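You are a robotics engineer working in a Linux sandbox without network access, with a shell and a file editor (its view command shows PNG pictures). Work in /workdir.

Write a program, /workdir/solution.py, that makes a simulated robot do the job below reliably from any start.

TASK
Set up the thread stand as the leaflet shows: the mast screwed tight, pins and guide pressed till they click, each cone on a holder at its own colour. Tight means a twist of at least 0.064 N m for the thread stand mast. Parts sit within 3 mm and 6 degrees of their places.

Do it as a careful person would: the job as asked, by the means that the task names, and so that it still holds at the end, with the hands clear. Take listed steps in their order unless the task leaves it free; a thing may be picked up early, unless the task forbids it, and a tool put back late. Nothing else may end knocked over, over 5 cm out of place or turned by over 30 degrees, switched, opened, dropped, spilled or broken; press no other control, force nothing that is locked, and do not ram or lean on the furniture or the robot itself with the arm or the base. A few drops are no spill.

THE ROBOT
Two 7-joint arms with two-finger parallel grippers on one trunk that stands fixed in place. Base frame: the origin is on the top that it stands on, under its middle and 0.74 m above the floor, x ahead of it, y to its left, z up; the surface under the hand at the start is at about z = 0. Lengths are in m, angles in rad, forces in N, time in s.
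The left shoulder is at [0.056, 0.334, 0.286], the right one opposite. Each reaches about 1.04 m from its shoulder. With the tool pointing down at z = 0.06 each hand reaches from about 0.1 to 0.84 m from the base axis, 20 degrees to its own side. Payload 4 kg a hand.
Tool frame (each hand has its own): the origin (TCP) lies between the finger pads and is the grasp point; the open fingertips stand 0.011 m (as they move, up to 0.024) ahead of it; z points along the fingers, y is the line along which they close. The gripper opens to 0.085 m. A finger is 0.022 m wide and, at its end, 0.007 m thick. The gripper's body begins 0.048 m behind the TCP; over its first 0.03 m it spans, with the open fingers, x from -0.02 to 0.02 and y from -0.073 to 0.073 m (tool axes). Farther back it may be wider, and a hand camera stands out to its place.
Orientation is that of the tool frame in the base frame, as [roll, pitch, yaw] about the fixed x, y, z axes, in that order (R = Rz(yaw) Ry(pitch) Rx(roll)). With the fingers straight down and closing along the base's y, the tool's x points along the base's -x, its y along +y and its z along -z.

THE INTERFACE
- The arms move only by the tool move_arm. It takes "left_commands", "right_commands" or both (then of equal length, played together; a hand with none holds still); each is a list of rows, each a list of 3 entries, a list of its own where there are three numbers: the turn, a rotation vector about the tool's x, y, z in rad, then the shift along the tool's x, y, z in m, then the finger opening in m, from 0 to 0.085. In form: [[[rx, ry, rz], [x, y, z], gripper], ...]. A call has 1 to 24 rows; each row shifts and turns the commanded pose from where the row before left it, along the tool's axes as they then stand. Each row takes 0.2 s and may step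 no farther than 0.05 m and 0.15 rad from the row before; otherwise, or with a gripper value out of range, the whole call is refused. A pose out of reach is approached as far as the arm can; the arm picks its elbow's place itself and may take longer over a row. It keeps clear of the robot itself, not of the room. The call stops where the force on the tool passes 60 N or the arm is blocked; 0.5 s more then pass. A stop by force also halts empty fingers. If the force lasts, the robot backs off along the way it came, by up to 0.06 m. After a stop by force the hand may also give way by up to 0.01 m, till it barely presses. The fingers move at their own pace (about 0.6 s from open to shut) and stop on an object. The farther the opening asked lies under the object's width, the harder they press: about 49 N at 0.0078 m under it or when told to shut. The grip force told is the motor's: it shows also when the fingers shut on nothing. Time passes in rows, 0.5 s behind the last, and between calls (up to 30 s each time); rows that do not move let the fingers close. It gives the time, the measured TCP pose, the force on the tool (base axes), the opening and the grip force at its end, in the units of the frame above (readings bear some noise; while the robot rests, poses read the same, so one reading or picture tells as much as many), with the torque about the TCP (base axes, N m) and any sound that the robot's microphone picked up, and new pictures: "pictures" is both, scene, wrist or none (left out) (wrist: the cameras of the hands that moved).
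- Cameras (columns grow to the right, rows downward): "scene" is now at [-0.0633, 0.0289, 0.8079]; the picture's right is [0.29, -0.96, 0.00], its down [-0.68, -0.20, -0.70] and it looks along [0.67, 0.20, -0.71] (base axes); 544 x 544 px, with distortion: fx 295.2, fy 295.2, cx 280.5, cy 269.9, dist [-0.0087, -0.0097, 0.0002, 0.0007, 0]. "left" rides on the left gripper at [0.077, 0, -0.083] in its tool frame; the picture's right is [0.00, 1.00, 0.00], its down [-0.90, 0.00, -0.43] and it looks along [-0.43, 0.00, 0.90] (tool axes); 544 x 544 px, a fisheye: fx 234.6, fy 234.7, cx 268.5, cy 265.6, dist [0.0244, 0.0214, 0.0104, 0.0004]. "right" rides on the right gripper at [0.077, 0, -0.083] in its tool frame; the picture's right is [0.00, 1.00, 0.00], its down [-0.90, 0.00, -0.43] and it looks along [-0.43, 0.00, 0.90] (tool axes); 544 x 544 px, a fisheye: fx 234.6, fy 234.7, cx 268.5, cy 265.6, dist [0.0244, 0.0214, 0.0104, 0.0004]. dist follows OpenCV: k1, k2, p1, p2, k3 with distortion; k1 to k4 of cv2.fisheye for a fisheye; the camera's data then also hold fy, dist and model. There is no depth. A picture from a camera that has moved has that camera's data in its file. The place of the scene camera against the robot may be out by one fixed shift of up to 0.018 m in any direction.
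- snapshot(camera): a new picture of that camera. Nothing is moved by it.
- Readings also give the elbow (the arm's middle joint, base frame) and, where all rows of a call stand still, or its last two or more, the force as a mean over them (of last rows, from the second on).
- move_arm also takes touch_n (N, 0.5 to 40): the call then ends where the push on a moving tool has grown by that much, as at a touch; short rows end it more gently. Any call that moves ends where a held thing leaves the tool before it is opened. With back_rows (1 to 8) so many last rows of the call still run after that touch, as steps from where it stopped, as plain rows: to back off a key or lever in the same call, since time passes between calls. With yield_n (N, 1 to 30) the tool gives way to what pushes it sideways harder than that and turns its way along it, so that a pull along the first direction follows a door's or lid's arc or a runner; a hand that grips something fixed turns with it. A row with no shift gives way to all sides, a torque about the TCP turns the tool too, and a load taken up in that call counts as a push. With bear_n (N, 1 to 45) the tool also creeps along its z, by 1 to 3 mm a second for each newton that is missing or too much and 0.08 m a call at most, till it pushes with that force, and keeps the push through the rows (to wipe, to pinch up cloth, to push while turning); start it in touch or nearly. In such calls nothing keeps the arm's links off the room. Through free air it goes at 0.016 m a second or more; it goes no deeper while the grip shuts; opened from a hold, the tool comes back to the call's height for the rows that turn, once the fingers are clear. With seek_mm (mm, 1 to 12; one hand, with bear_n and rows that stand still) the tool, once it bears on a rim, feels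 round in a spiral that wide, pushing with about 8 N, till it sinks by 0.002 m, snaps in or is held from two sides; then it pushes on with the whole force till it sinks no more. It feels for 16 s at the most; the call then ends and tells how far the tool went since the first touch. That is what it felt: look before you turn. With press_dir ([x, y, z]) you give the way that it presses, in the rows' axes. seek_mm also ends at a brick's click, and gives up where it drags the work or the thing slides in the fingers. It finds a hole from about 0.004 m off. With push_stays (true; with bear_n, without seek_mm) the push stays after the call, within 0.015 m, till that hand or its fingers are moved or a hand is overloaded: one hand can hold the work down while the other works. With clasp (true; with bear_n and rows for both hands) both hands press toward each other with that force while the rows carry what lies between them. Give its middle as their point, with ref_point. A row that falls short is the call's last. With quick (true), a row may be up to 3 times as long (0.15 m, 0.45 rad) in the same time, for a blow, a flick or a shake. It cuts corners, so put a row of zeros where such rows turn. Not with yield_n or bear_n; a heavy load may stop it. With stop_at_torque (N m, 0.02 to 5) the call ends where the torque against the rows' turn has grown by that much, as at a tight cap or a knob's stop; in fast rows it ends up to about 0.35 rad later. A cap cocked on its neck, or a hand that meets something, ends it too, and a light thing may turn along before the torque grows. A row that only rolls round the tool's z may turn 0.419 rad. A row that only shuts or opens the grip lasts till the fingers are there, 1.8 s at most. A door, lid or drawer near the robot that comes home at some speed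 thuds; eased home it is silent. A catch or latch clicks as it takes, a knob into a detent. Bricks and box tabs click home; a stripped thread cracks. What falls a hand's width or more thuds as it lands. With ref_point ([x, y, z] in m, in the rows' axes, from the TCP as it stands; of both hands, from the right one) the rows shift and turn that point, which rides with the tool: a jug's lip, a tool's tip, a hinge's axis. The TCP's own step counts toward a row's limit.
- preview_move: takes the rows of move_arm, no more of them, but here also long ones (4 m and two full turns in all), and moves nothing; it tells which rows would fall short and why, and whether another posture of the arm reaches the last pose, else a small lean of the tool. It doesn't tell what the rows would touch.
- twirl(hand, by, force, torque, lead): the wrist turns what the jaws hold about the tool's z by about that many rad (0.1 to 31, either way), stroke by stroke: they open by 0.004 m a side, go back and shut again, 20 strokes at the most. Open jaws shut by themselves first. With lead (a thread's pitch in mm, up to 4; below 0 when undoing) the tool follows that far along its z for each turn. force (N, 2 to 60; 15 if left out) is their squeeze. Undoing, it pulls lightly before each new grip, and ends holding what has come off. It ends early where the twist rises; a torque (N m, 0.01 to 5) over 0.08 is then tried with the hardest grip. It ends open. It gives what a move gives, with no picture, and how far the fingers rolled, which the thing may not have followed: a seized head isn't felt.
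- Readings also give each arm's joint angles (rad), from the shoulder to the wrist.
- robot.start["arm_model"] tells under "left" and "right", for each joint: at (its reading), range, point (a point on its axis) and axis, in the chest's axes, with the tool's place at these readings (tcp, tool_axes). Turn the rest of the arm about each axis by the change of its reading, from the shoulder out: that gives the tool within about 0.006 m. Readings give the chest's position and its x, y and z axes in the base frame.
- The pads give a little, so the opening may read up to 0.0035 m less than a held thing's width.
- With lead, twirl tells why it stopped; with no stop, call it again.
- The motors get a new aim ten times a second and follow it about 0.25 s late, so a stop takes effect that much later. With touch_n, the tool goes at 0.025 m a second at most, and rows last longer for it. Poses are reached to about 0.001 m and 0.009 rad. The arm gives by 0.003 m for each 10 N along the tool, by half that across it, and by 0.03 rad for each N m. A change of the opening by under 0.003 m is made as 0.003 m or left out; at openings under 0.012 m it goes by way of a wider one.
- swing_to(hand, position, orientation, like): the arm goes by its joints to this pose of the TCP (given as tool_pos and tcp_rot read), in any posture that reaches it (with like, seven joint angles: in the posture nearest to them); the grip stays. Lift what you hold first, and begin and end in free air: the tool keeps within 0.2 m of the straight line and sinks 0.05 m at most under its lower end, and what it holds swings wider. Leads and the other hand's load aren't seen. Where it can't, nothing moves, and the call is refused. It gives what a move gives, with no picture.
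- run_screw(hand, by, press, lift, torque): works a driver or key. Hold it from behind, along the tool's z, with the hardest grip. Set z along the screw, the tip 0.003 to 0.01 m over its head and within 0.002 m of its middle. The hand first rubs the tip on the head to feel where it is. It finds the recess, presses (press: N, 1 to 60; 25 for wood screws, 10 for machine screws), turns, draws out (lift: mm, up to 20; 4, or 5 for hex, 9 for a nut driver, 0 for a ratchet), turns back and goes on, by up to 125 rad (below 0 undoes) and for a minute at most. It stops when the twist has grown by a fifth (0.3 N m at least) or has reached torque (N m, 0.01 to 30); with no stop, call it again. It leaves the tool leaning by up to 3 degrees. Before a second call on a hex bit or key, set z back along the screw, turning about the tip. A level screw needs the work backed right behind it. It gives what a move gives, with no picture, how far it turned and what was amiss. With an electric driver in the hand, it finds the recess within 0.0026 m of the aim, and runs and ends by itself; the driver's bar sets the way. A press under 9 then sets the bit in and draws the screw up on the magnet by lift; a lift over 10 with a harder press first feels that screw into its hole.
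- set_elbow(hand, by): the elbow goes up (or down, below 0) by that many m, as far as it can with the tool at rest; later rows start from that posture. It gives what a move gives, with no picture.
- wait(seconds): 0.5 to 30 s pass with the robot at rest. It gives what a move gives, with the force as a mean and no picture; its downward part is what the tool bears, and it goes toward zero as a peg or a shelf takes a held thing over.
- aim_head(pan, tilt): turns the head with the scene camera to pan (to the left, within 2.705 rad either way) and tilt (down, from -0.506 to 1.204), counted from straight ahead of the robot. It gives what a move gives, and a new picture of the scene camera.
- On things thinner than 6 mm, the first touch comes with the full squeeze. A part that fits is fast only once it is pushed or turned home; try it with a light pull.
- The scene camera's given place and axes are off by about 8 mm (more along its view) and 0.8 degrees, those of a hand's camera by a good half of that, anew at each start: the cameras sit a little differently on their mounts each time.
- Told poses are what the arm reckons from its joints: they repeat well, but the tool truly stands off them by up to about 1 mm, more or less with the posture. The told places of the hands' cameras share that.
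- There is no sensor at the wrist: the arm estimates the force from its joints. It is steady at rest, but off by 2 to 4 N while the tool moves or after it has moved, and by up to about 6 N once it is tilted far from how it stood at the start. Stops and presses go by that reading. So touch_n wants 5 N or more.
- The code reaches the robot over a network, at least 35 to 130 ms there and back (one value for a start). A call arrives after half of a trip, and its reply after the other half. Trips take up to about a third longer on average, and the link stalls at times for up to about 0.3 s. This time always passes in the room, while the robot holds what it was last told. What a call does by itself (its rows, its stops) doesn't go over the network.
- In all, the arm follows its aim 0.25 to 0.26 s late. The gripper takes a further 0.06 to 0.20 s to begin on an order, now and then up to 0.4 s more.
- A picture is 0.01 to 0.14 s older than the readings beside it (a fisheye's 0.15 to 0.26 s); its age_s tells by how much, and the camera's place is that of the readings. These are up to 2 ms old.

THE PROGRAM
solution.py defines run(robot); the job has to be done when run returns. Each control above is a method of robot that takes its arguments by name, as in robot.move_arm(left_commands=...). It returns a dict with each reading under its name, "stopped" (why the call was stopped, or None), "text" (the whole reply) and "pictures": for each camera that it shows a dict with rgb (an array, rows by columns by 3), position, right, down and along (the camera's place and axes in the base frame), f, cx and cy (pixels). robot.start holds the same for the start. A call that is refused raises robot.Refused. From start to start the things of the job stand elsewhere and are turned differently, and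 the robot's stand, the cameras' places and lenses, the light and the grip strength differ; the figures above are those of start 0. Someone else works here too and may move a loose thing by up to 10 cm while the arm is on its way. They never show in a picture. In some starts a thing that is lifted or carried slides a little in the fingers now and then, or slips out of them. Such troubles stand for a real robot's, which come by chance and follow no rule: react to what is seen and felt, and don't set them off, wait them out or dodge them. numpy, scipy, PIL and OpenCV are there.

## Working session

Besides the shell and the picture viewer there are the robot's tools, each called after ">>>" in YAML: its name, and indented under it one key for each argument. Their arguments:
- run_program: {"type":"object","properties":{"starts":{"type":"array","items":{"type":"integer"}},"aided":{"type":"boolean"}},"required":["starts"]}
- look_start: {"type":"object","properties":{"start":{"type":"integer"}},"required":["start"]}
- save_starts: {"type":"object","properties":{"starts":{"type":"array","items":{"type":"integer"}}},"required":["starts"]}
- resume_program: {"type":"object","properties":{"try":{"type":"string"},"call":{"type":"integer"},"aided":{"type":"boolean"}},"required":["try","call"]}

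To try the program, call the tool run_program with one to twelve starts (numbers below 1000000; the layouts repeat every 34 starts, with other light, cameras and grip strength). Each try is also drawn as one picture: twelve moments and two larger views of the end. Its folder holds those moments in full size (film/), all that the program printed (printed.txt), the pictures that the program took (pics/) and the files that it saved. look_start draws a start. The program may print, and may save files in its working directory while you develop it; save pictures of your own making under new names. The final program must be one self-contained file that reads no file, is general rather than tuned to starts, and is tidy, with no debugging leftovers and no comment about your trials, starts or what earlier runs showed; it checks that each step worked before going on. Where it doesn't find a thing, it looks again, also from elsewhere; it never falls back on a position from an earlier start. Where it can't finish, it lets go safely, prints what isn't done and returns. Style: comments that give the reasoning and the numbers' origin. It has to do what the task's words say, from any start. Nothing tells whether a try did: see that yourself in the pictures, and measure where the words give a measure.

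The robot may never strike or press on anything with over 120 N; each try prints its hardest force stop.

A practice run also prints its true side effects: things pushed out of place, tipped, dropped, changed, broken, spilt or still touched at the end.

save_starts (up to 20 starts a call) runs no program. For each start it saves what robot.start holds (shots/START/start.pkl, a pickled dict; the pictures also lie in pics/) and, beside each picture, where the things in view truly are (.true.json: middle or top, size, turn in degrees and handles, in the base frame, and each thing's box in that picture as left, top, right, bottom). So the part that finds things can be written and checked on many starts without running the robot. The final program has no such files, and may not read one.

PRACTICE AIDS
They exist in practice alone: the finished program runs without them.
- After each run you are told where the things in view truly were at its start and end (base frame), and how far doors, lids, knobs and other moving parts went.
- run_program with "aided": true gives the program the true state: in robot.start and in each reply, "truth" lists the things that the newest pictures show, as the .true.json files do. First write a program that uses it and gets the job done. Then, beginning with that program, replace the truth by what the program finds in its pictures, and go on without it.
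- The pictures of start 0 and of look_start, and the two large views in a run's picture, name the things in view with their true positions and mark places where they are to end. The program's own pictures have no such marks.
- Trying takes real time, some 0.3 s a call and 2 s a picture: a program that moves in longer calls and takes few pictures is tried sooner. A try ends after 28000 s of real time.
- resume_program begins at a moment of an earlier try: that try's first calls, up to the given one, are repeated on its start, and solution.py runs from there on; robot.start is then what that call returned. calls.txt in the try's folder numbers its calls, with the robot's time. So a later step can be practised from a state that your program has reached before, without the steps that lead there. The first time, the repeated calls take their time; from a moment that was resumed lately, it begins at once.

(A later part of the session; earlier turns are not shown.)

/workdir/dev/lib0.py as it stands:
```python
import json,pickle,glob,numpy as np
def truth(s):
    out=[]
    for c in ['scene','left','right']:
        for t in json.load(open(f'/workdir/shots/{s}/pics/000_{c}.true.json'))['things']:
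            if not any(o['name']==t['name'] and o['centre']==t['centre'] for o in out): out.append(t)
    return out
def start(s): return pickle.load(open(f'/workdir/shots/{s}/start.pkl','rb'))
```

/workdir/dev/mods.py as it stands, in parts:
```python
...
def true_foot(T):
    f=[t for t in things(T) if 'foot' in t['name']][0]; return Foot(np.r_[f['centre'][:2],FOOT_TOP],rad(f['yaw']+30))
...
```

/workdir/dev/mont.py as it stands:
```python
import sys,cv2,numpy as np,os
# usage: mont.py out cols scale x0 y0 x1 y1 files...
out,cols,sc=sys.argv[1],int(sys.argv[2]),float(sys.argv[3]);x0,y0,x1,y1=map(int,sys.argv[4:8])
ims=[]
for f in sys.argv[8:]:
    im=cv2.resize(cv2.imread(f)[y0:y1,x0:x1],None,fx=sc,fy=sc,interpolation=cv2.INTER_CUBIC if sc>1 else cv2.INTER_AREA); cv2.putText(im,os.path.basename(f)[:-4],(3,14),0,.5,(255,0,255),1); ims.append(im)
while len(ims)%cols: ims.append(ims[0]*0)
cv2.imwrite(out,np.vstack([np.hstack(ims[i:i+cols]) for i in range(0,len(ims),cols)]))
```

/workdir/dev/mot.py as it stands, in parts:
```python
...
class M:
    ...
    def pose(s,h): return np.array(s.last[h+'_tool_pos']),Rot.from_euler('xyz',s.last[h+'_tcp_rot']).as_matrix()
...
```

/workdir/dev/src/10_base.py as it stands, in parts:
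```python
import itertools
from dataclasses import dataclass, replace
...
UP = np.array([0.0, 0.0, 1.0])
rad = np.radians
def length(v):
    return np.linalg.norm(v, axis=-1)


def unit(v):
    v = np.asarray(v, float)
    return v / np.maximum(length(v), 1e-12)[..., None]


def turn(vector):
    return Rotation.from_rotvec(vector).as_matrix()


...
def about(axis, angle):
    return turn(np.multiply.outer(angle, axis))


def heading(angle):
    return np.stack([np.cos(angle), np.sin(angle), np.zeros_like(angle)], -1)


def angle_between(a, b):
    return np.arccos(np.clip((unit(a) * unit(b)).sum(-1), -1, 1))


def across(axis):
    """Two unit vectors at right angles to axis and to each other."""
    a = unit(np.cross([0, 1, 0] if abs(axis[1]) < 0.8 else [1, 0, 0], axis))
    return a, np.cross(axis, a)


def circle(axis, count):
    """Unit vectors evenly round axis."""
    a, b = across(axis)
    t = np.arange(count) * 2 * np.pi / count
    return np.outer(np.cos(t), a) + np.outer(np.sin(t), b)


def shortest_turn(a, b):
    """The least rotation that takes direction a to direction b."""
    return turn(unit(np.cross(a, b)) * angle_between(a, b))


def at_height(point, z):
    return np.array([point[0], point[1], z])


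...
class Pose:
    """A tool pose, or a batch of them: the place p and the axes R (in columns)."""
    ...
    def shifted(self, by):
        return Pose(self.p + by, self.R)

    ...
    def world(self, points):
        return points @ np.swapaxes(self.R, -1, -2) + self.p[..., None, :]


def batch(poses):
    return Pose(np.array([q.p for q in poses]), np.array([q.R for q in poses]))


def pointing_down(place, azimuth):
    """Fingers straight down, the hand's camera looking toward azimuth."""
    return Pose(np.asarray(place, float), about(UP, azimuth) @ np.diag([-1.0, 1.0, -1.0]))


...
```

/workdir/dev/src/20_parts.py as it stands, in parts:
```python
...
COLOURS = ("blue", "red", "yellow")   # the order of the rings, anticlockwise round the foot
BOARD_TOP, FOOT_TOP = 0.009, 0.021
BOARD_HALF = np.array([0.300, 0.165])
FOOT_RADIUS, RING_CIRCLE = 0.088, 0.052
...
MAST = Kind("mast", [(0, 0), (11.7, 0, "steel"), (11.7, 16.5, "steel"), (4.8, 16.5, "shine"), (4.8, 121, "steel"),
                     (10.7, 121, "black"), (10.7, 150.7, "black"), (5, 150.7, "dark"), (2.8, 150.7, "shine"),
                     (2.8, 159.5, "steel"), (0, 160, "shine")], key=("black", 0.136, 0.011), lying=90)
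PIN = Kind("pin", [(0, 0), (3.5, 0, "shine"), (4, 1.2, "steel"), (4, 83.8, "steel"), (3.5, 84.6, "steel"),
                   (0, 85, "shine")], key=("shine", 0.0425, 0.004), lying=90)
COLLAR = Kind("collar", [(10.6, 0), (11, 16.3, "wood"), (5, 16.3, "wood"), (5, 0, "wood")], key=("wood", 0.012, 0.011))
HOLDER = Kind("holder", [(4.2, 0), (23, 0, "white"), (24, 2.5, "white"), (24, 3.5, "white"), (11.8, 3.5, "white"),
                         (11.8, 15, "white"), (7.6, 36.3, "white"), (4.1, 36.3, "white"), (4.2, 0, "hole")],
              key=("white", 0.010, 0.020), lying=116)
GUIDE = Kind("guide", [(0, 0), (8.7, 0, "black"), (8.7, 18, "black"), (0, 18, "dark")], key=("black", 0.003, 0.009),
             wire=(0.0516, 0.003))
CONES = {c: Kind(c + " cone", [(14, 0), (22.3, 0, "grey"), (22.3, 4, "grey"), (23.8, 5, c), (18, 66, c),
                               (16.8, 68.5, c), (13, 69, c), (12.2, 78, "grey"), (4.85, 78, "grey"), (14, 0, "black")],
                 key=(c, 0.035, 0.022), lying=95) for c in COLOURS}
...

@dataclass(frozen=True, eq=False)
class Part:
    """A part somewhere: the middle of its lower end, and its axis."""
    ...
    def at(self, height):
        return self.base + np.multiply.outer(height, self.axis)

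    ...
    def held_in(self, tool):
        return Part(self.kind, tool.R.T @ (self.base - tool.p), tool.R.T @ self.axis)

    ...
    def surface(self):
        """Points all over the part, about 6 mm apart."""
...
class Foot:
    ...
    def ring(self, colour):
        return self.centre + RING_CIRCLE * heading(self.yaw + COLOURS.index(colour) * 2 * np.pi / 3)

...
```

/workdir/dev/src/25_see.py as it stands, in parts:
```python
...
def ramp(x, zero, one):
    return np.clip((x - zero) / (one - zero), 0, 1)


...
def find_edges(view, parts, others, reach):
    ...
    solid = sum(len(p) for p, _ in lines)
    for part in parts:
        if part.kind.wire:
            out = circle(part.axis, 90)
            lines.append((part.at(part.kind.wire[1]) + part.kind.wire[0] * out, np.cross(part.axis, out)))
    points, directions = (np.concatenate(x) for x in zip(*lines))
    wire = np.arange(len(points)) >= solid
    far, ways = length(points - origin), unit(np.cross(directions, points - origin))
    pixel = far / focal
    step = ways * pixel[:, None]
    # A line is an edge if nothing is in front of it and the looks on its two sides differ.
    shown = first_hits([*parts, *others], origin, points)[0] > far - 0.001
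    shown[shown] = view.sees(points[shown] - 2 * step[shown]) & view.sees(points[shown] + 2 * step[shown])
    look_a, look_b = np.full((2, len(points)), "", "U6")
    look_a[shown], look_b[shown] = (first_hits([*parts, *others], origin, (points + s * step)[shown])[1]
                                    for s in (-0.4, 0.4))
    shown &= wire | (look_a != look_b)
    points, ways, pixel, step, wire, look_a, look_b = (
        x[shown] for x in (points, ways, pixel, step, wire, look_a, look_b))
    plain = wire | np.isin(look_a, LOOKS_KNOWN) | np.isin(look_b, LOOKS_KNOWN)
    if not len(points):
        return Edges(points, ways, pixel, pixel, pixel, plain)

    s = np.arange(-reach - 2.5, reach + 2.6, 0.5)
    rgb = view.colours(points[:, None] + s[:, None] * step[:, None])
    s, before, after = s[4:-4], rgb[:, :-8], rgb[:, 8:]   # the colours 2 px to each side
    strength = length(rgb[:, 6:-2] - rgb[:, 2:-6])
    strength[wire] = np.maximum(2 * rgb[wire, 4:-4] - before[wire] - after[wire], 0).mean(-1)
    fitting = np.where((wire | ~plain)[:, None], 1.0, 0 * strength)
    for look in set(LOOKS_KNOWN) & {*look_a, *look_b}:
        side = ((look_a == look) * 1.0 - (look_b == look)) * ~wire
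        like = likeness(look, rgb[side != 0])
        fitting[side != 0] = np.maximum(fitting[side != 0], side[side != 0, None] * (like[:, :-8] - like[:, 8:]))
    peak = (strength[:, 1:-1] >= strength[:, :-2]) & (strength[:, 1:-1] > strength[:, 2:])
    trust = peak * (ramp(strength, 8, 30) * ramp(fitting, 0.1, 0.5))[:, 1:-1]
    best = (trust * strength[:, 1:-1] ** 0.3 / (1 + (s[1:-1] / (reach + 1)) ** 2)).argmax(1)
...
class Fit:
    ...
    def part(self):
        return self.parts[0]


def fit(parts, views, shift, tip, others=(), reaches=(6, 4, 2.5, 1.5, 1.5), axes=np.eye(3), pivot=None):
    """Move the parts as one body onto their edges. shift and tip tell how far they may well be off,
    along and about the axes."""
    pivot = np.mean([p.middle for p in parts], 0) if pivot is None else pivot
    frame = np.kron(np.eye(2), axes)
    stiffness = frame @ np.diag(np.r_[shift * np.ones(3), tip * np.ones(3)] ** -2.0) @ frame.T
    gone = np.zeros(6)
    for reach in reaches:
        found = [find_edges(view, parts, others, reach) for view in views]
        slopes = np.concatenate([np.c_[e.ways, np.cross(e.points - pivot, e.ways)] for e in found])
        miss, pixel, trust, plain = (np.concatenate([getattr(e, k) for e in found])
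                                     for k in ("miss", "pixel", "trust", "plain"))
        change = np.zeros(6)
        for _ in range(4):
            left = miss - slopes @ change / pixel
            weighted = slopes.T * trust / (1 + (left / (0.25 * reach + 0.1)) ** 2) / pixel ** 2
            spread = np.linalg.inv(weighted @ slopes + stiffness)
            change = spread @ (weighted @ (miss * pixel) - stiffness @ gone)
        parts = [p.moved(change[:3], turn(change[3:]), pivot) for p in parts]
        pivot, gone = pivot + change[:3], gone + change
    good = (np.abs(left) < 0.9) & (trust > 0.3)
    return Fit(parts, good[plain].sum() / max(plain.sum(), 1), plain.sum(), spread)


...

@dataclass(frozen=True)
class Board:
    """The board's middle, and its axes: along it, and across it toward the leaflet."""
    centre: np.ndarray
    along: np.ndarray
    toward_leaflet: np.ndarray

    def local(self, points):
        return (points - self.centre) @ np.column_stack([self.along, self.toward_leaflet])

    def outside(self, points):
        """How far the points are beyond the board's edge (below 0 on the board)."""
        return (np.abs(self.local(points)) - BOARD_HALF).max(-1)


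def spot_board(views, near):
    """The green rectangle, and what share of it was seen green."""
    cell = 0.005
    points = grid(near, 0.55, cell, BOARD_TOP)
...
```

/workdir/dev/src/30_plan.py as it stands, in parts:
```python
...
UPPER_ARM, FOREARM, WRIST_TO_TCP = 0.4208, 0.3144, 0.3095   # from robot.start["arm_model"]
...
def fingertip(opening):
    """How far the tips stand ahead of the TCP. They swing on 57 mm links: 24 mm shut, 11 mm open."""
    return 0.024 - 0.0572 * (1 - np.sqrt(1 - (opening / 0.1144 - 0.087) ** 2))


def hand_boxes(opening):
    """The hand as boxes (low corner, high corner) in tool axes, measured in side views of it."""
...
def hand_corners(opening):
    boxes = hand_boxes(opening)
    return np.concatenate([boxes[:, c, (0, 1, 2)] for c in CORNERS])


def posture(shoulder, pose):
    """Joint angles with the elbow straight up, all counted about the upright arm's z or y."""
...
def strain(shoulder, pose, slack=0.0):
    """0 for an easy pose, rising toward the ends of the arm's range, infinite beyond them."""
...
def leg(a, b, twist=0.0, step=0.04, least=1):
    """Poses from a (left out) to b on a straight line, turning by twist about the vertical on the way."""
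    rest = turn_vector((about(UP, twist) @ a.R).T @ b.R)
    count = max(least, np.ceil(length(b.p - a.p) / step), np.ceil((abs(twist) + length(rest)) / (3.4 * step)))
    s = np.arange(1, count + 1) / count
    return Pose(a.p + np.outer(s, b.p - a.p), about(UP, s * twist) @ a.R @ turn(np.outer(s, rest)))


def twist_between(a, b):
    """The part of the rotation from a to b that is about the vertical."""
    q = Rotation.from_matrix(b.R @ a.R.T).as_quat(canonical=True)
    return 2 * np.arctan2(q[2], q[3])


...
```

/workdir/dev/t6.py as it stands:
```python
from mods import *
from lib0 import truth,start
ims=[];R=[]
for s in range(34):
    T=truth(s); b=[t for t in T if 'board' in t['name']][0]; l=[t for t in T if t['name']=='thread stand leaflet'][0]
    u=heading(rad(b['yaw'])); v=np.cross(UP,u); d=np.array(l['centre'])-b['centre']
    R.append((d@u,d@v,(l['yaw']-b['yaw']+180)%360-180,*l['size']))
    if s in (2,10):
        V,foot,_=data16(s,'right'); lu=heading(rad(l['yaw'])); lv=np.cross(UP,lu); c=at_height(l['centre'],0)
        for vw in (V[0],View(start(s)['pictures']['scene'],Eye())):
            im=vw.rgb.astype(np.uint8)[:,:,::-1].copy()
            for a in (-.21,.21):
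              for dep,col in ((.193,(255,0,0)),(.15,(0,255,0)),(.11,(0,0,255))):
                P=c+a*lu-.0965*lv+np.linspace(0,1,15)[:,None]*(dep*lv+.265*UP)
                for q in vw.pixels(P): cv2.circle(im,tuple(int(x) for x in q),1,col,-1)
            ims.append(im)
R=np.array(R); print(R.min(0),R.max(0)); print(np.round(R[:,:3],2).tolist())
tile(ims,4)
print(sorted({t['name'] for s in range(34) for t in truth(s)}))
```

View /workdir/dev/a.png

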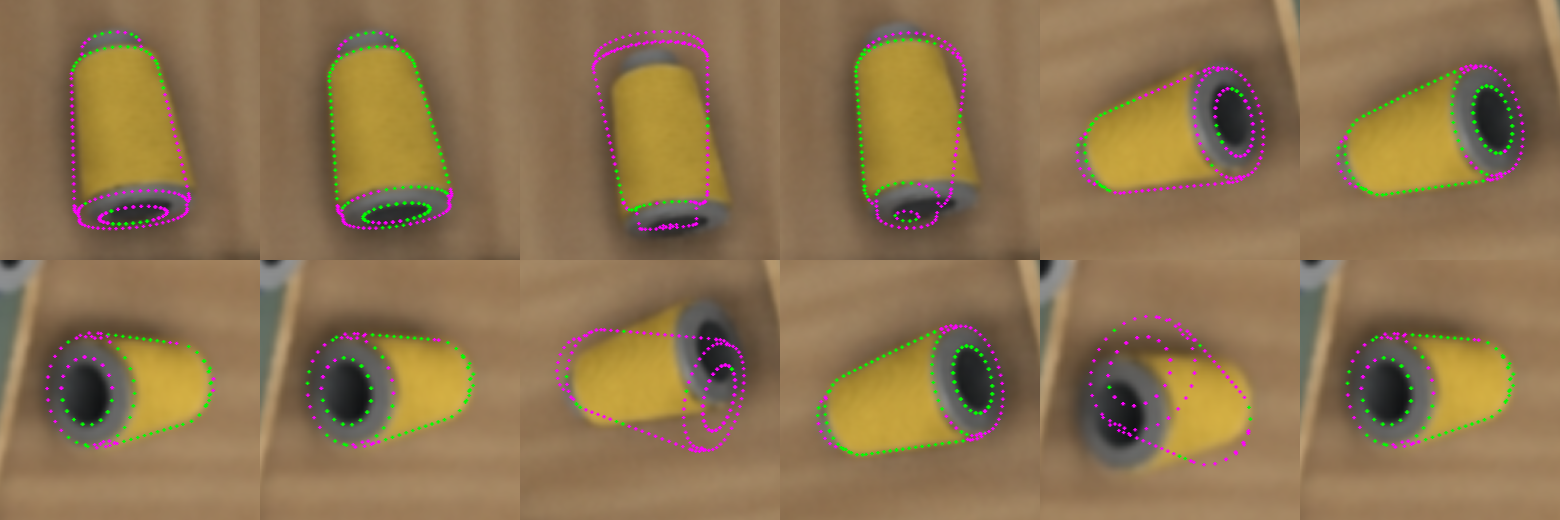

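```bash
cd /workdir/dev; sed -i "s/^    T=truth(s); b=\(.*\)/    T=truth(s)\n    if not any(t['name']=='thread stand leaflet' for t in T): print('no leaflet',s,[t['name'] for t in T if 'leaf' in t['name']]); continue\n    b=\1/" t6.py; python t6.py
```

```text
no leaflet 29 ['gift box leaflet']
[ -0.0356   0.2835 -13.       0.42     0.193    0.265 ] [ 0.0471  0.3413 12.      0.42    0.193   0.265 ]
[[-0.01, 0.31, 3.0], [-0.01, 0.29, 1.0], [0.01, 0.28, -2.0], [0.02, 0.32, 6.0], [-0.03, 0.33, -13.0], [0.02, 0.3, 4.0], [-0.02, 0.33, 12.0], [-0.03, 0.29, 3.0], [-0.02, 0.33, -4.0], [-0.02, 0.28, -1.0], [-0.03, 0.32, 8.0], [-0.01, 0.33, -2.0], [-0.03, 0.3, -2.0], [-0.03, 0.33, -8.0], [-0.01, 0.34, -12.0], [-0.01, 0.32, 1.0], [0.03, 0.29, 1.0], [-0.01, 0.31, -7.0], [0.02, 0.31, 6.0], [-0.02, 0.33, -7.0], [0.02, 0.33, 0.0], [0.01, 0.32, 6.0], [-0.0, 0.31, -3.0], [0.04, 0.31, -2.0], [0.02, 0.3, 2.0], [-0.01, 0.32, 0.0], [0.02, 0.31, -8.0], [-0.03, 0.33, -9.0], [0.05, 0.32, -6.0], [-0.03, 0.29, -1.0], [-0.0, 0.32, -7.0], [-0.04, 0.32, 1.0], [-0.03, 0.29, 1.0]]
['blue thread cone', 'cologne carton', 'cone holder', 'gift box leaflet', 'red thread cone', 'spool pin', 'thread guide', 'thread stand foot', 'thread stand leaflet', 'thread stand mast', 'thread stand project board', 'yellow thread cone']
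```

View /workdir/dev/a.png

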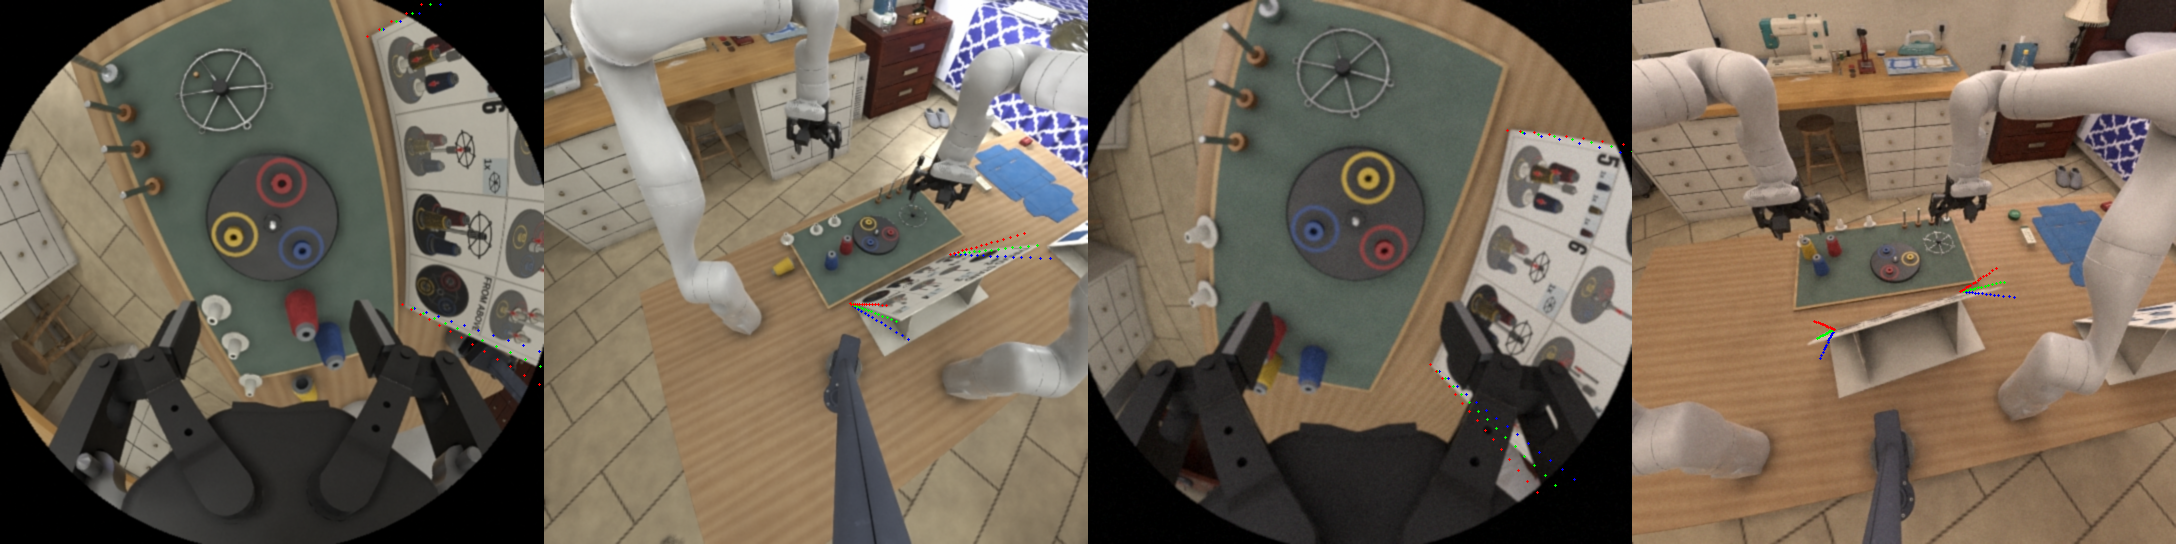

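```bash
cd /workdir/dev; R=../runs; ls $R/012_start20/*.png | head -20 | xargs -n1 basename | tr '\n' ' '; python mont.py a.png 4 1.6 130 130 420 420 $R/012_start20/pin1.png $R/012_start20/pin2.png $R/012_start20/pin3.png $R/007_start20/mast_over.png $R/013_start20/hold2.png $R/014_start20/cone2.png $R/014_start20/guide2.png $R/013_start20/guide1.png
```

```text
film.png hand0.png hand1.png hand2.png hand3.png pin0.png pin1.png pin2.png pin3.png 
```

View /workdir/dev/a.png

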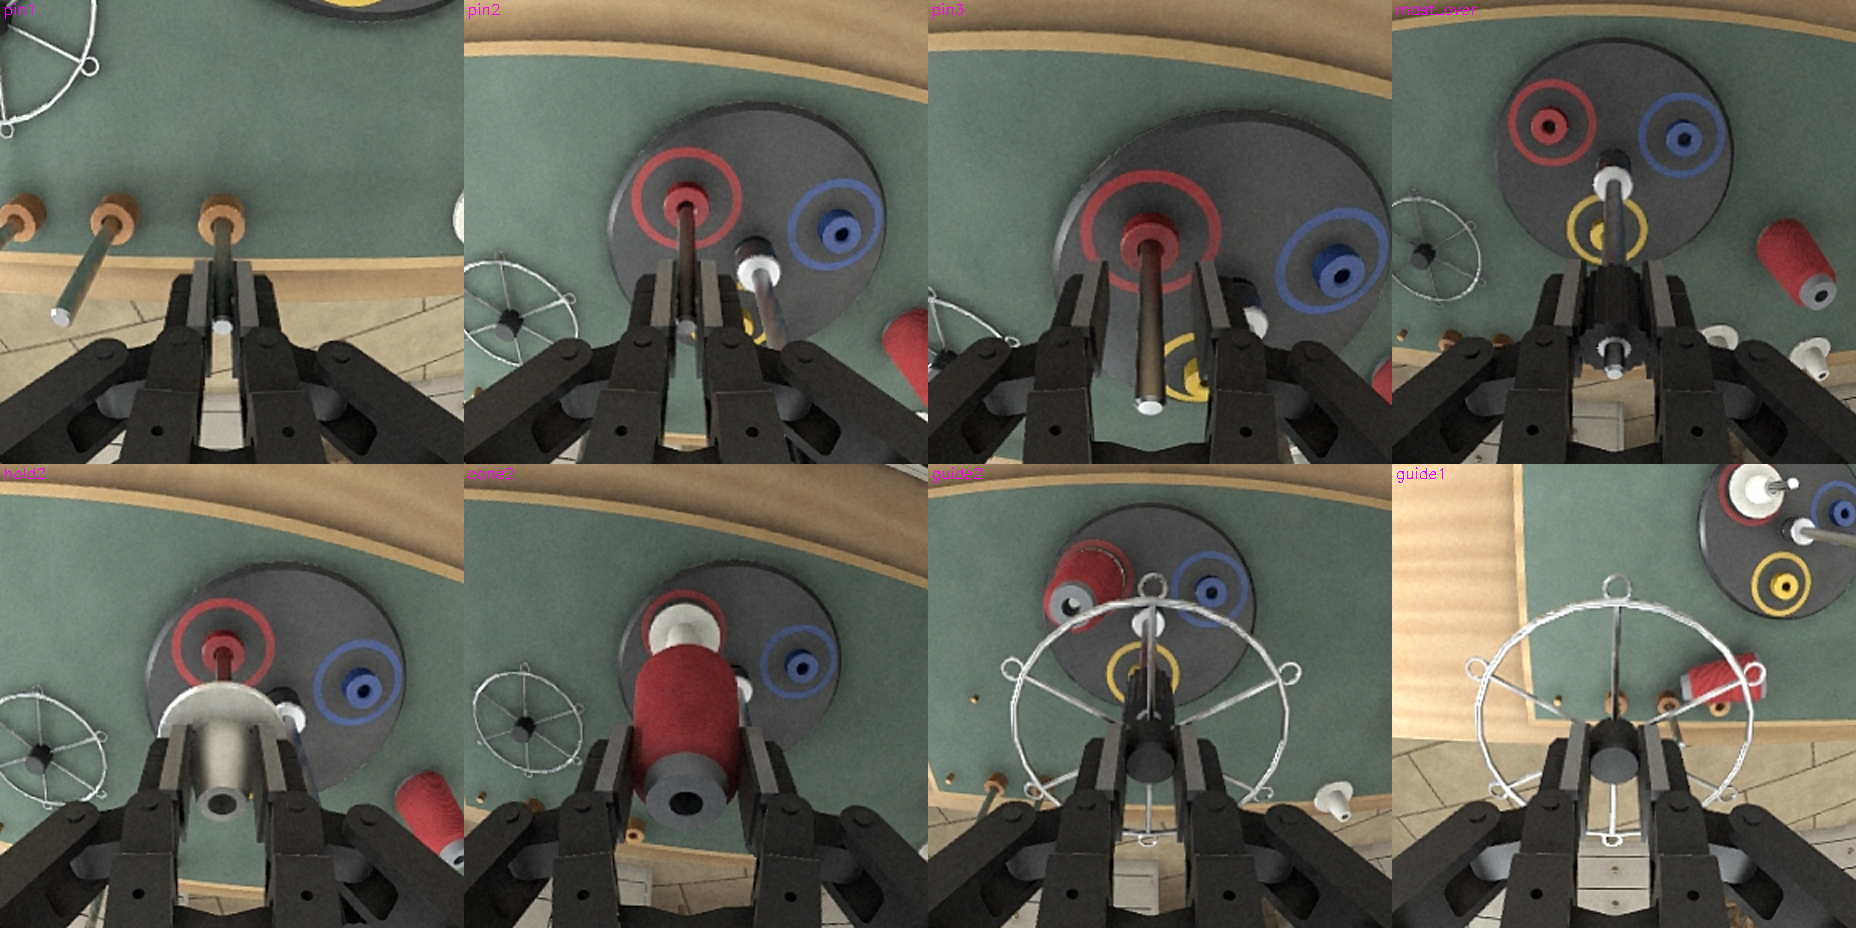

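```bash
cd /workdir/dev; python - <<'E'
s=open('src/25_see.py').read()
s=s.replace('''    pixel = far / focal
    step = ways''','''    pixel = far / focal
    pixel[wire] = np.maximum(pixel, 0.0007 + 0.6 * pixel)[wire]   # two steps must lead off the 2.6 mm wire
    step = ways''')
s=s.replace('np.maximum(2 * rgb[wire, 4:-4] - before[wire] - after[wire], 0).mean(-1)','np.maximum(rgb[:, 3:-5] + rgb[:, 5:-3] - before - after, 0)[wire].mean(-1)')
s=s.replace('''        change = np.zeros(6)
        for _ in range(4):
            left = miss - slopes @ change / pixel
            weighted = slopes.T * trust / (1 + (left / (0.25 * reach + 0.1)) ** 2) / pixel ** 2
''','''        change = np.zeros(6)
        noise = 0.04 * max(trust.sum(), 10)   # errors are mostly shared: 0.2 px, however many the points
        for _ in range(4):
            left = miss - slopes @ change / pixel
            weighted = slopes.T * trust / (1 + (left / (0.25 * reach + 0.1)) ** 2) / pixel ** 2 / noise
''')
open('src/25_see.py','w').write(s)
s=open('src/10_base.py').read().replace('import itertools','import heapq\nimport itertools'); open('src/10_base.py','w').write(s)
s=open('src/20_parts.py').read()
s=s.replace('''@dataclass(frozen=True, eq=False)
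class Part:''','''@dataclass(frozen=True)
class Handling:
    seat: float    # height of the part's lower end when it is home
    entry: float   # height of the top of what it goes on or into
    caught: float  # once its lower end is below this, it is on or in
    width: float   # what the gripper reads when it holds the part
    grip: tuple    # where along the part the pads begin if it stands, and if it lies; and where they end


HANDLING = {MAST: Handling(0.025, 0.037, 0.0335, 0.0218, (0.123, 0.112, 0.150)),
            PIN: Handling(0.0203, 0.031, 0.027, 0.0082, (0.055, 0.050, 0.085)),
            HOLDER: Handling(0.031, 0.1055, 0.035, 0.0226, (0.007, 0.006, 0.020)),
            GUIDE: Handling(0.1755, 0.185, 0.181, 0.0179, (0.0065, 0.0065, 0.018)),
            **{k: Handling(0.035, 0.1055, 0.039, 0.0382, (0.045, 0.026, 0.066)) for k in CONES.values()}}


@dataclass(frozen=True, eq=False)
class Part:''')
open('src/20_parts.py','w').write(s)
E
cat > src/35_choose.py <<'E'


# ----------------------------------------------------------------------------------------------
# What stands where, and the choice of grips and routes among it
# ----------------------------------------------------------------------------------------------
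SHOULDERS = {"left": np.array([0.06, 0.33, 0.286]), "right": np.array([0.06, -0.33, 0.286])}
LEAFLET_TOP = 0.27
APPROACH_GAP, RELEASE_GAP = 0.024, 0.011   # how much wider than the part the fingers are before and after
HOVER = 0.012                              # a carried part waits this far over its place


class Table:
    def __init__(self):
        self.foot = self.board = None
        self.collars = []   # the wooden stands of the pins
        self.loose = []     # parts that are not on the stand yet
        self.done = []      # (kind, colour) of those that are

    def seat(self, kind, colour=None):
        return Part(kind, at_height(self.foot.ring(colour) if colour else self.foot.centre, HANDLING[kind].seat), UP)

    @property
    def stand(self):
        return [self.seat(*step) for step in self.done]

    def parts(self, but=None):
        return [p for p in self.stand + self.collars + self.loose if p is not but]

    def obstacles(self, parts):
        columns = [at_height(s, z) + 0.06 * circle(UP, 20) for s in SHOULDERS.values() for z in np.arange(0, 0.36, 0.02)]
        return np.concatenate([p.surface for p in parts + self.foot.bosses] + columns)

    def floor(self, points, wider=0.0):
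        """The height of the table, board, foot or leaflet under the points."""
        from_foot = length((points - self.foot.centre)[..., :2])
        z = np.where(from_foot < FOOT_RADIUS + 0.003, FOOT_TOP, 0.0)
        if self.board is None:   # only the room right round the foot is known to be low
            return np.where(from_foot > 0.28, LEAFLET_TOP, z)
        # The leaflet, 0.42 m wide, leans back at 60 degrees from a line a little off the board's edge.
        along, out = np.moveaxis(self.board.local(points), -1, 0)
        behind = (np.abs(along) < 0.27 + wider) & (out < 0.46 + wider)
        leaflet = behind * np.clip((out + wider - BOARD_HALF[1] - 0.01) * np.tan(rad(60)), 0, LEAFLET_TOP)
        return np.maximum(np.maximum(z, leaflet), BOARD_TOP * (self.board.outside(points) < 0.003))

    def headroom(self, side, poses, opening, held=None):
        """How far the hand, its load and the arm stay above the floor."""
        corners = hand_corners(opening)
        points = poses.world(np.vstack([corners, held.surface[::7]]) if held else corners)
        swing, lift = posture(SHOULDERS[side], poses).T[:2]
        elbow = SHOULDERS[side] + UPPER_ARM * (heading(swing) * np.sin(lift)[:, None] + np.outer(np.cos(lift), UP))
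        links = np.concatenate([np.linspace(end, elbow, 6)[1:] for end in
                                (SHOULDERS[side] + 0 * elbow, poses.p - WRIST_TO_TCP * poses.R[..., 2])])
        return min((points[..., 2] - self.floor(points)).min(), (links[..., 2] - 0.055 - self.floor(links, 0.04)).min())


def clearance(poses, opening, points, held=None):
    """How near the hand or its load comes to any of the points, up to 0.03 m."""
    local = poses.local(points).reshape(-1, 3)
    local = local[(np.abs(local[:, :2]) < 0.17).all(1) & (np.abs(local[:, 2] + 0.1) < 0.29)]
    near = local[(np.abs(local[:, :2]) < 0.13).all(1) & (local[:, 2] < 0.055)].T
    low, high = np.moveaxis(hand_boxes(opening)[..., None], 1, 0)
    gap = np.sqrt((np.maximum(np.maximum(low - near, near - high), 0) ** 2).sum(1).min(initial=0.03 ** 2))
    if held:
        h = (local - held.base) @ held.axis
        out = length(local - held.at(h)) - (held.kind.wire[0] + 0.008 if held.kind.wire else held.kind.radius)
        gap = np.hypot(np.maximum(out, 0), np.maximum(np.maximum(-h, h - held.kind.height), 0)).min(initial=gap)
    return gap


def crowding(gap, wanted):
    return np.inf if gap < 0.002 else 4 * max(1 - gap / wanted, 0) ** 2


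def in_order(costs, rest):
    """Yields (cost, result), cheapest first. rest(i) gives the remainder of choice i's cost, and its
    result; that takes long, so it is only asked for choices that can still be the cheapest."""
    waiting = []
    for i in np.argsort(costs)[:np.isfinite(costs).sum()]:
        while waiting and waiting[0][0] <= costs[i]:
            yield heapq.heappop(waiting)[::2]
        more, result = rest(i)
        if np.isfinite(more):
            heapq.heappush(waiting, (costs[i] + more, i, result))
    while waiting:
        yield heapq.heappop(waiting)[::2]


NO_WAY = (np.inf, None)
SPINS = rad(np.arange(0, 360, 12.0))


def slant(poses):
    return angle_between(poses.R[..., 2], -UP)


def placing(held, base, near):
    """The tool pose, turned as little as may be from near, that stands the held part upright at base."""
    R = shortest_turn(near @ held.axis, UP) @ near
    return Pose(base - R @ held.base, R)


def placings(table, side, held, seat, entry, parts):
    """The ways to lower a held part from over entry onto its seat and to draw back, among the parts."""
    R = about(UP, SPINS) @ placing(held, seat, pointing_down(seat, 0).R).R
    poses = Pose(seat - R @ held.base, R)
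    rises = np.outer(np.linspace(0, max(entry - seat[2], 0.03) + 0.025, 8), UP)
    mates = [p for p in parts if length((p.base - seat)[:2]) < 0.002]   # these pass between the fingers
    around = table.obstacles([p for p in parts if p not in mates])
    around = around[length((around - seat)[:, :2]) < 0.35]
    opening = HANDLING[held.kind].width + RELEASE_GAP

    def rest(i):
        path = Pose(poses.p[i] + rises, R[[i] * len(rises)])
        if table.headroom(side, path, opening) < 0.002 or any(clearance(path, opening, p.surface) < 0.001 for p in mates):
            return NO_WAY
        return crowding(clearance(path, opening, around), 0.018), poses[i]

    return in_order(np.maximum(*(strain(SHOULDERS[side], poses.shifted(rises[i])) for i in (0, -1))), rest)


def backed_off(grip):
    """Where the hand waits before a grip: back along its fingers, with their tips above the cones."""
    back = np.clip((0.135 - grip.p[..., 2]) / np.cos(slant(grip)), 0.055, 0.11)
    return grip.shifted(-back[..., None] * grip.R[..., 2])


def grips(table, side, part, leans, then):
    """The ways to take a part. The fingers close across its axis, and the hand may lean against that
    axis, for reach or room. then(held) is the cost of going on with the part held so."""
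    spec, tip = HANDLING[part.kind], fingertip(HANDLING[part.kind].width)
    spin, lean = (x.ravel() for x in np.meshgrid(SPINS, rad(leans)))
    y = about(part.axis, spin) @ (unit(np.cross(UP, part.axis)) if part.tilt > 0.1 else across(part.axis)[0])
    z = about(y, lean[:, None]) if False else turn(y * lean[:, None]) @ -part.axis
    low = spec.grip[int(part.tilt > rad(60))]
    # The part's axis crosses the pads 12 mm from their end, and their lowest corner is at low.
    poses = Pose(part.at(low + 0.012 * np.cos(lean) + 0.011 * np.abs(np.sin(lean))) - z * (tip - 0.012),
                 np.stack([np.cross(y, z), y, z], -1))
    fingers = poses.world(hand_corners(spec.width).reshape(8, -1, 3)[:, [0, 3]].reshape(-1, 3))
    poses = poses.shifted(np.outer(np.maximum(table.floor(fingers) + 0.002 - fingers[..., 2], 0).max(1), UP))
    line = poses.local(part.at(np.arange(low, spec.grip[2], 0.001)))
    contact = 0.001 * (np.abs(line - [0, 0, tip - 0.019]) < [0.011, 0.002, 0.019]).all(-1).sum(1)
    # With the camera close to the part's axis, the part would hide its own place.
    camera_off_axis = length(np.cross(poses.world(np.array([[0.077, 0, -0.083]]))[:, 0] - part.base, part.axis))
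    costs = (0.3 * (slant(poses) / rad(25)) ** 2 + 0.3 * (lean / rad(25)) ** 2 + ramp(contact, 0.009, 0.003) ** 2
             + ramp(camera_off_axis, 0.06, 0.03) ** 2
             + np.max([strain(SHOULDERS[side], q) for q in (poses, backed_off(poses), poses.shifted(0.03 * UP))], 0))
    costs[(slant(poses) > rad(62)) | (contact < 0.003)] = np.inf
    around, opening, onward = table.obstacles(table.parts(but=part)), spec.width + APPROACH_GAP, {}
    around = around[length((around - part.middle)[:, :2]) < 0.35]

    def rest(i):
        grip, held = poses[i], part.held_in(poses[i])
        if lean[i] not in onward:
            onward[lean[i]] = then(held)
        if not np.isfinite(onward[lean[i]]):
            return NO_WAY
        path = batch([grip.shifted(0.03 * UP), *leg(backed_off(grip), grip, step=0.02)])
        if table.headroom(side, path, opening) < 0.001 or clearance(path, opening, part.surface) < 0.001:
            return NO_WAY
        return onward[lean[i]] + crowding(clearance(path, opening, around), 0.018), grip

    return in_order(costs, rest)


def routes(table, side, start, goal, opening, held):
    """The ways from start to goal: up, across (straight or bent) and down. Each is a list of (pose, twist)."""
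    shoulder, around = SHOULDERS[side], table.obstacles(table.parts())

    def raised(pose, level):
        higher = [pose.shifted(UP * rise) for rise in np.linspace(max(level - pose.p[2], 0), 0, 8)]
        return higher[np.argmax(np.r_[np.isfinite(strain(shoulder, batch(higher[:-1]))), True])]

    def path(stops, step):
        return [leg(a, b, twist, step) for (a, _), (b, twist) in zip([(start, 0), *stops], stops)]

    choices, costs, shorter = [], [], twist_between(start, goal)
    inward = unit(at_height(shoulder - (start.p + goal.p) / 2, 0))
    aside = unit(np.cross(UP, goal.p - start.p))
    for rise in (0, 0.03, 0.06, 0.10, 0.15, 0.21):
        a, b = (raised(q, min(max(start.p[2], goal.p[2]) + rise, 0.37)) for q in (start, goal))
        for twist in (shorter, shorter - np.copysign(2 * np.pi, shorter)):
            middle = leg(a, b, twist, step=9, least=2)[0]
            for bend in (0 * UP, 0.1 * inward + 0.06 * UP, 0.2 * inward + 0.1 * UP, 0.12 * aside, -0.12 * aside):
                stops = [(a, 0), (middle.shifted(bend), twist / 2), (b, twist / 2), (goal, 0)]
                legs = path(stops, 0.04)
                poses = Pose(np.concatenate([q.p for q in legs]), np.concatenate([q.R for q in legs]))
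                choices.append(stops)
                costs.append(0.02 * len(poses) + length(bend) + 0.2 * strain(shoulder, poses, slack=0.15).mean())

    def rest(i):
        cost = 0
        for poses, wanted in zip(path(choices[i], 0.015), (0.006, 0.028, 0.028, 0.006)):
            points = around[around[:, 2] > poses.p[:, 2].min() - (0.19 if held else 0.06)]
            cost += crowding(min(clearance(poses, opening, points, held), table.headroom(side, poses, opening, held)), wanted)
            if not np.isfinite(cost):
                break
        return cost, choices[i]

    return in_order(np.array(costs), rest)
E
sed -i 's/z = about(y, lean\[:, None\]) if False else turn/z = turn/' src/35_choose.py
cat > t7.py <<'E'
from mods import *
from lib0 import truth,start
LEANS=np.array([0,8,15,22,30,38,45,52,60,68]); LEANS=np.unique(np.r_[LEANS,-LEANS])
def table_of(s):
    T=truth(s); tb=Table(); tb.foot=true_foot(T); b=[t for t in T if 'board' in t['name']][0]; u=heading(rad(b['yaw']))
    tb.board=Board(at_height(b['centre'],BOARD_TOP),u,np.cross(UP,u))
    for t in T:
        n=t['name']; k={'spool pin':PIN,'cone holder':HOLDER,'thread guide':GUIDE,'thread stand mast':MAST}.get(n) or (CONES[n.split()[0]] if 'thread cone' in n else None)
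        if not k: continue
        c=np.array(t['centre']); ax=UP
        if t['tilt']>3:
            l=tb.board.local(c); d=np.abs(l)-BOARD_HALF; out=(u*np.sign(l[0]) if d[0]>d[1] else np.cross(UP,u)*np.sign(l[1]))
            ax=UP*np.cos(rad(t['tilt']))+out*np.sin(rad(t['tilt']))
        p=Part(k,c-ax*k.height/2 if t['tilt']>3 else at_height(c,BOARD_TOP),ax); tb.loose.append(p)
        if k is PIN: tb.collars.append(Part(COLLAR,p.base,UP))
    return tb
def park(h):
    s=1 if h=='left' else -1
    return pointing_down(at_height(SHOULDERS[h]+.40*heading(s*rad(45)),.36),s*rad(45)+np.pi)
def plan(tb,part,col):
    seat=tb.seat(part.kind,col); best=(np.inf,None,None)
    for side in SHOULDERS:
        c,g=next(grips(tb,side,part,LEANS,lambda held:next(placings(tb,side,held,seat.base,HANDLING[part.kind].entry,tb.parts(but=part)),NO_WAY)[0]),NO_WAY)
        if c<best[0]: best=(c,side,g)
    return best
if __name__=='__main__':
  for s in map(int,sys.argv[1:]):
    tb=table_of(s); print('start',s,len(tb.loose)); cur={h:park(h) for h in SHOULDERS}
    for kinds in ([MAST],[PIN],[HOLDER],list(CONES.values()),[GUIDE]):
        while any(p.kind in kinds for p in tb.loose):
            t=time.time(); opts=[]
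            for p in tb.loose:
                if p.kind not in kinds: continue
                cols=[None] if p.kind in (MAST,GUIDE) else [p.kind.name.split()[0]] if 'cone' in p.kind.name else [c for c in COLOURS if (p.kind,c) not in tb.done]
                o=min(((*plan(tb,p,c),p,c) for c in cols),key=lambda o:o[0]); opts.append(o)
            fin=[o for o in opts if np.isfinite(o[0])]
            if not fin: print('  NO WAY',opts[0][3].kind.name); tb.loose.remove(opts[0][3]); continue
            c,side,g,p,col=max(fin,key=lambda o:o[0]); t1=time.time()-t; t=time.time()
            spec=HANDLING[p.kind]; held=p.held_in(g); seat=tb.seat(p.kind,col)
            r1=next(routes(tb,side,cur[side],backed_off(g),spec.width+APPROACH_GAP,None),NO_WAY)
            tb.loose.remove(p); c2,pl=next(placings(tb,side,held,seat.base,spec.entry,tb.parts()),NO_WAY)
            hov=pl.shifted(UP*(spec.entry+HOVER-spec.seat)); r2=next(routes(tb,side,g.shifted(.03*UP),hov,spec.width,held),NO_WAY)
            tb.done.append((p.kind,col)); cur={h:park(h) for h in SHOULDERS}; cur[side]=pl.shifted(UP*(max(spec.entry-spec.seat,.03)+.025))
            print('  %-11s %-6s %-5s cost %.2f place %.2f slant %2.0f/%2.0f q7 %.1f/%.1f routes %.1f %.1f  %.1fs %.1fs'%(p.kind.name,col,side,c,c2,np.degrees(slant(g)),np.degrees(slant(pl)),posture(SHOULDERS[side],g)[6],posture(SHOULDERS[side],pl)[6],r1[0],r2[0],t1,time.time()-t))
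E
python t7.py 0 2 10 15
```

```text
start 0 11
  mast        None   right cost 0.79 place 0.00 slant 22/22 q7 -2.5/-1.9 routes 0.7 0.3  0.1s 0.2s
  pin         red    left  cost 0.37 place 0.00 slant 15/15 q7 -2.5/0.3 routes 0.5 0.6  4.3s 0.2s
  pin         yellow left  cost 0.22 place 0.00 slant 15/15 q7 -1.9/-1.2 routes 0.5 0.2  2.2s 0.2s
  pin         blue   left  cost 0.22 place 0.00 slant 15/15 q7 -2.0/1.5 routes 0.2 1.0  0.5s 0.8s
  holder      red    left  cost 0.88 place 0.82 slant  8/ 8 q7 2.5/-2.3 routes 0.3 0.8  28.2s 0.4s
  holder      yellow left  cost 0.88 place 0.82 slant  8/ 8 q7 -2.0/1.0 routes 0.3 0.6  12.7s 0.4s
  holder      blue   left  cost 0.88 place 0.82 slant  7/ 8 q7 -0.5/-1.8 routes 0.5 0.4  2.9s 0.4s
  yellow cone yellow left  cost 0.23 place 0.00 slant 15/15 q7 -0.2/-1.2 routes 0.3 0.3  3.1s 0.3s
  red cone    red    right cost 0.17 place 0.17 slant  0/ 0 q7 -0.8/-1.0 routes 0.5 0.3  2.6s 0.3s
  blue cone   blue   right cost 0.16 place 0.16 slant  0/ 0 q7 -0.5/0.2 routes 0.2 0.3  1.2s 0.4s
  guide       None   right cost 0.06 place 0.00 slant  8/ 8 q7 1.0/-2.5 routes 0.3 0.7  0.1s 0.2s
start 2 11
  mast        None   right cost 0.49 place 0.00 slant 22/22 q7 2.5/-2.0 routes 0.9 1.9  0.1s 0.3s
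  pin         blue   right cost 0.24 place 0.00 slant 15/15 q7 -2.3/-1.6 routes 1.4 1.6  3.5s 0.7s
  pin         red    right cost 0.22 place 0.00 slant 15/15 q7 -2.2/0.9 routes 1.0 1.8  1.9s 0.7s
  pin         yellow right cost 0.20 place 0.14 slant  8/ 8 q7 0.5/2.4 routes 1.3 1.8  0.5s 0.7s
  holder      red    left  cost 0.99 place 0.81 slant  8/ 8 q7 -2.6/-1.9 routes 0.4 0.4  29.4s 0.3s
  holder      blue   right cost 0.87 place 0.81 slant  8/ 8 q7 -0.9/2.0 routes 1.0 1.0  15.3s 1.1s
  holder      yellow right cost 0.92 place 0.86 slant  8/ 8 q7 -0.7/-2.6 routes 1.0 1.5  4.2s 1.0s
  red cone    red    right cost 0.13 place 0.07 slant  8/ 8 q7 -0.8/-0.9 routes 0.8 0.3  2.7s 0.4s
  blue cone   blue   right cost 0.11 place 0.05 slant  8/ 8 q7 -0.7/1.8 routes 0.2 0.5  1.3s 0.3s
  NO WAY yellow cone
  guide       None   right cost 0.00 place 0.00 slant  0/ 0 q7 -2.3/-2.5 routes 0.8 0.3  0.1s 0.2s
start 10 11
  mast        None   right cost 0.06 place 0.00 slant  8/ 8 q7 0.1/2.4 routes 0.7 0.7  0.1s 0.4s
  pin         red    right cost 0.22 place 0.00 slant 15/15 q7 2.0/-1.6 routes 0.9 1.8  5.0s 0.8s
  pin         yellow right cost 0.22 place 0.00 slant 15/15 q7 -2.2/1.9 routes 0.4 1.3  2.4s 0.7s
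  pin         blue   right cost 0.35 place 0.29 slant  8/ 8 q7 -2.2/0.6 routes 1.6 2.3  0.7s 0.8s
  holder      yellow left  cost 2.28 place 0.97 slant 26/45 q7 2.4/1.1 routes 0.8 0.3  15.3s 0.2s
  holder      red    left  cost 1.93 place 0.88 slant 18/30 q7 -2.6/1.3 routes inf 1.4  7.4s 0.5s
  holder      blue   left  cost 1.01 place 0.95 slant  8/ 8 q7 -0.1/1.4 routes 0.6 0.5  2.5s 0.5s
  yellow cone yellow right cost 0.86 place 0.00 slant 30/30 q7 2.4/1.2 routes 0.9 1.0  3.5s 0.7s
  blue cone   blue   right cost 0.38 place 0.30 slant  8/ 8 q7 0.0/2.4 routes 2.0 2.8  2.4s 0.8s
  red cone    red    left  cost 0.16 place 0.16 slant  0/ 0 q7 -1.9/0.3 routes 0.5 0.6  0.9s 0.4s
  guide       None   right cost 0.00 place 0.00 slant  0/ 0 q7 2.3/2.3 routes 0.4 0.2  0.1s 0.2s
start 15 11
  mast        None   left  cost 0.06 place 0.00 slant  8/ 8 q7 0.4/2.4 routes 0.4 0.5  0.1s 0.2s
  pin         red    left  cost 0.22 place 0.00 slant 15/15 q7 -0.2/0.3 routes 0.6 0.2  7.4s 0.2s
  pin         yellow left  cost 0.22 place 0.00 slant 15/15 q7 -1.8/-1.1 routes 0.5 0.2  3.3s 0.2s
  pin         blue   left  cost 0.22 place 0.00 slant 15/15 q7 -1.3/1.0 routes 0.2 0.8  0.6s 0.8s
  holder      blue   right cost 2.88 place 0.82 slant 15/15 q7 1.3/2.5 routes 1.5 1.2  23.3s 0.8s
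  holder      yellow left  cost 1.73 place 0.82 slant 32/15 q7 0.4/-1.1 routes 0.3 0.4  11.1s 0.3s
  holder      red    left  cost 1.01 place 0.82 slant  8/ 8 q7 -2.5/-2.3 routes 0.2 0.3  2.6s 0.5s
  yellow cone yellow left  cost 1.99 place 0.00 slant 36/45 q7 -0.3/-0.5 routes 0.6 0.6  3.0s 0.3s
  red cone    red    left  cost 0.26 place 0.00 slant 15/15 q7 -0.0/0.4 routes 0.4 0.3  1.5s 0.2s
  blue cone   blue   right cost 0.22 place 0.00 slant 15/15 q7 1.6/-2.1 routes 0.6 0.9  0.8s 0.4s
  guide       None   left  cost 0.00 place 0.00 slant  0/ 0 q7 1.0/2.3 routes 0.5 0.4  0.1s 0.2s
```

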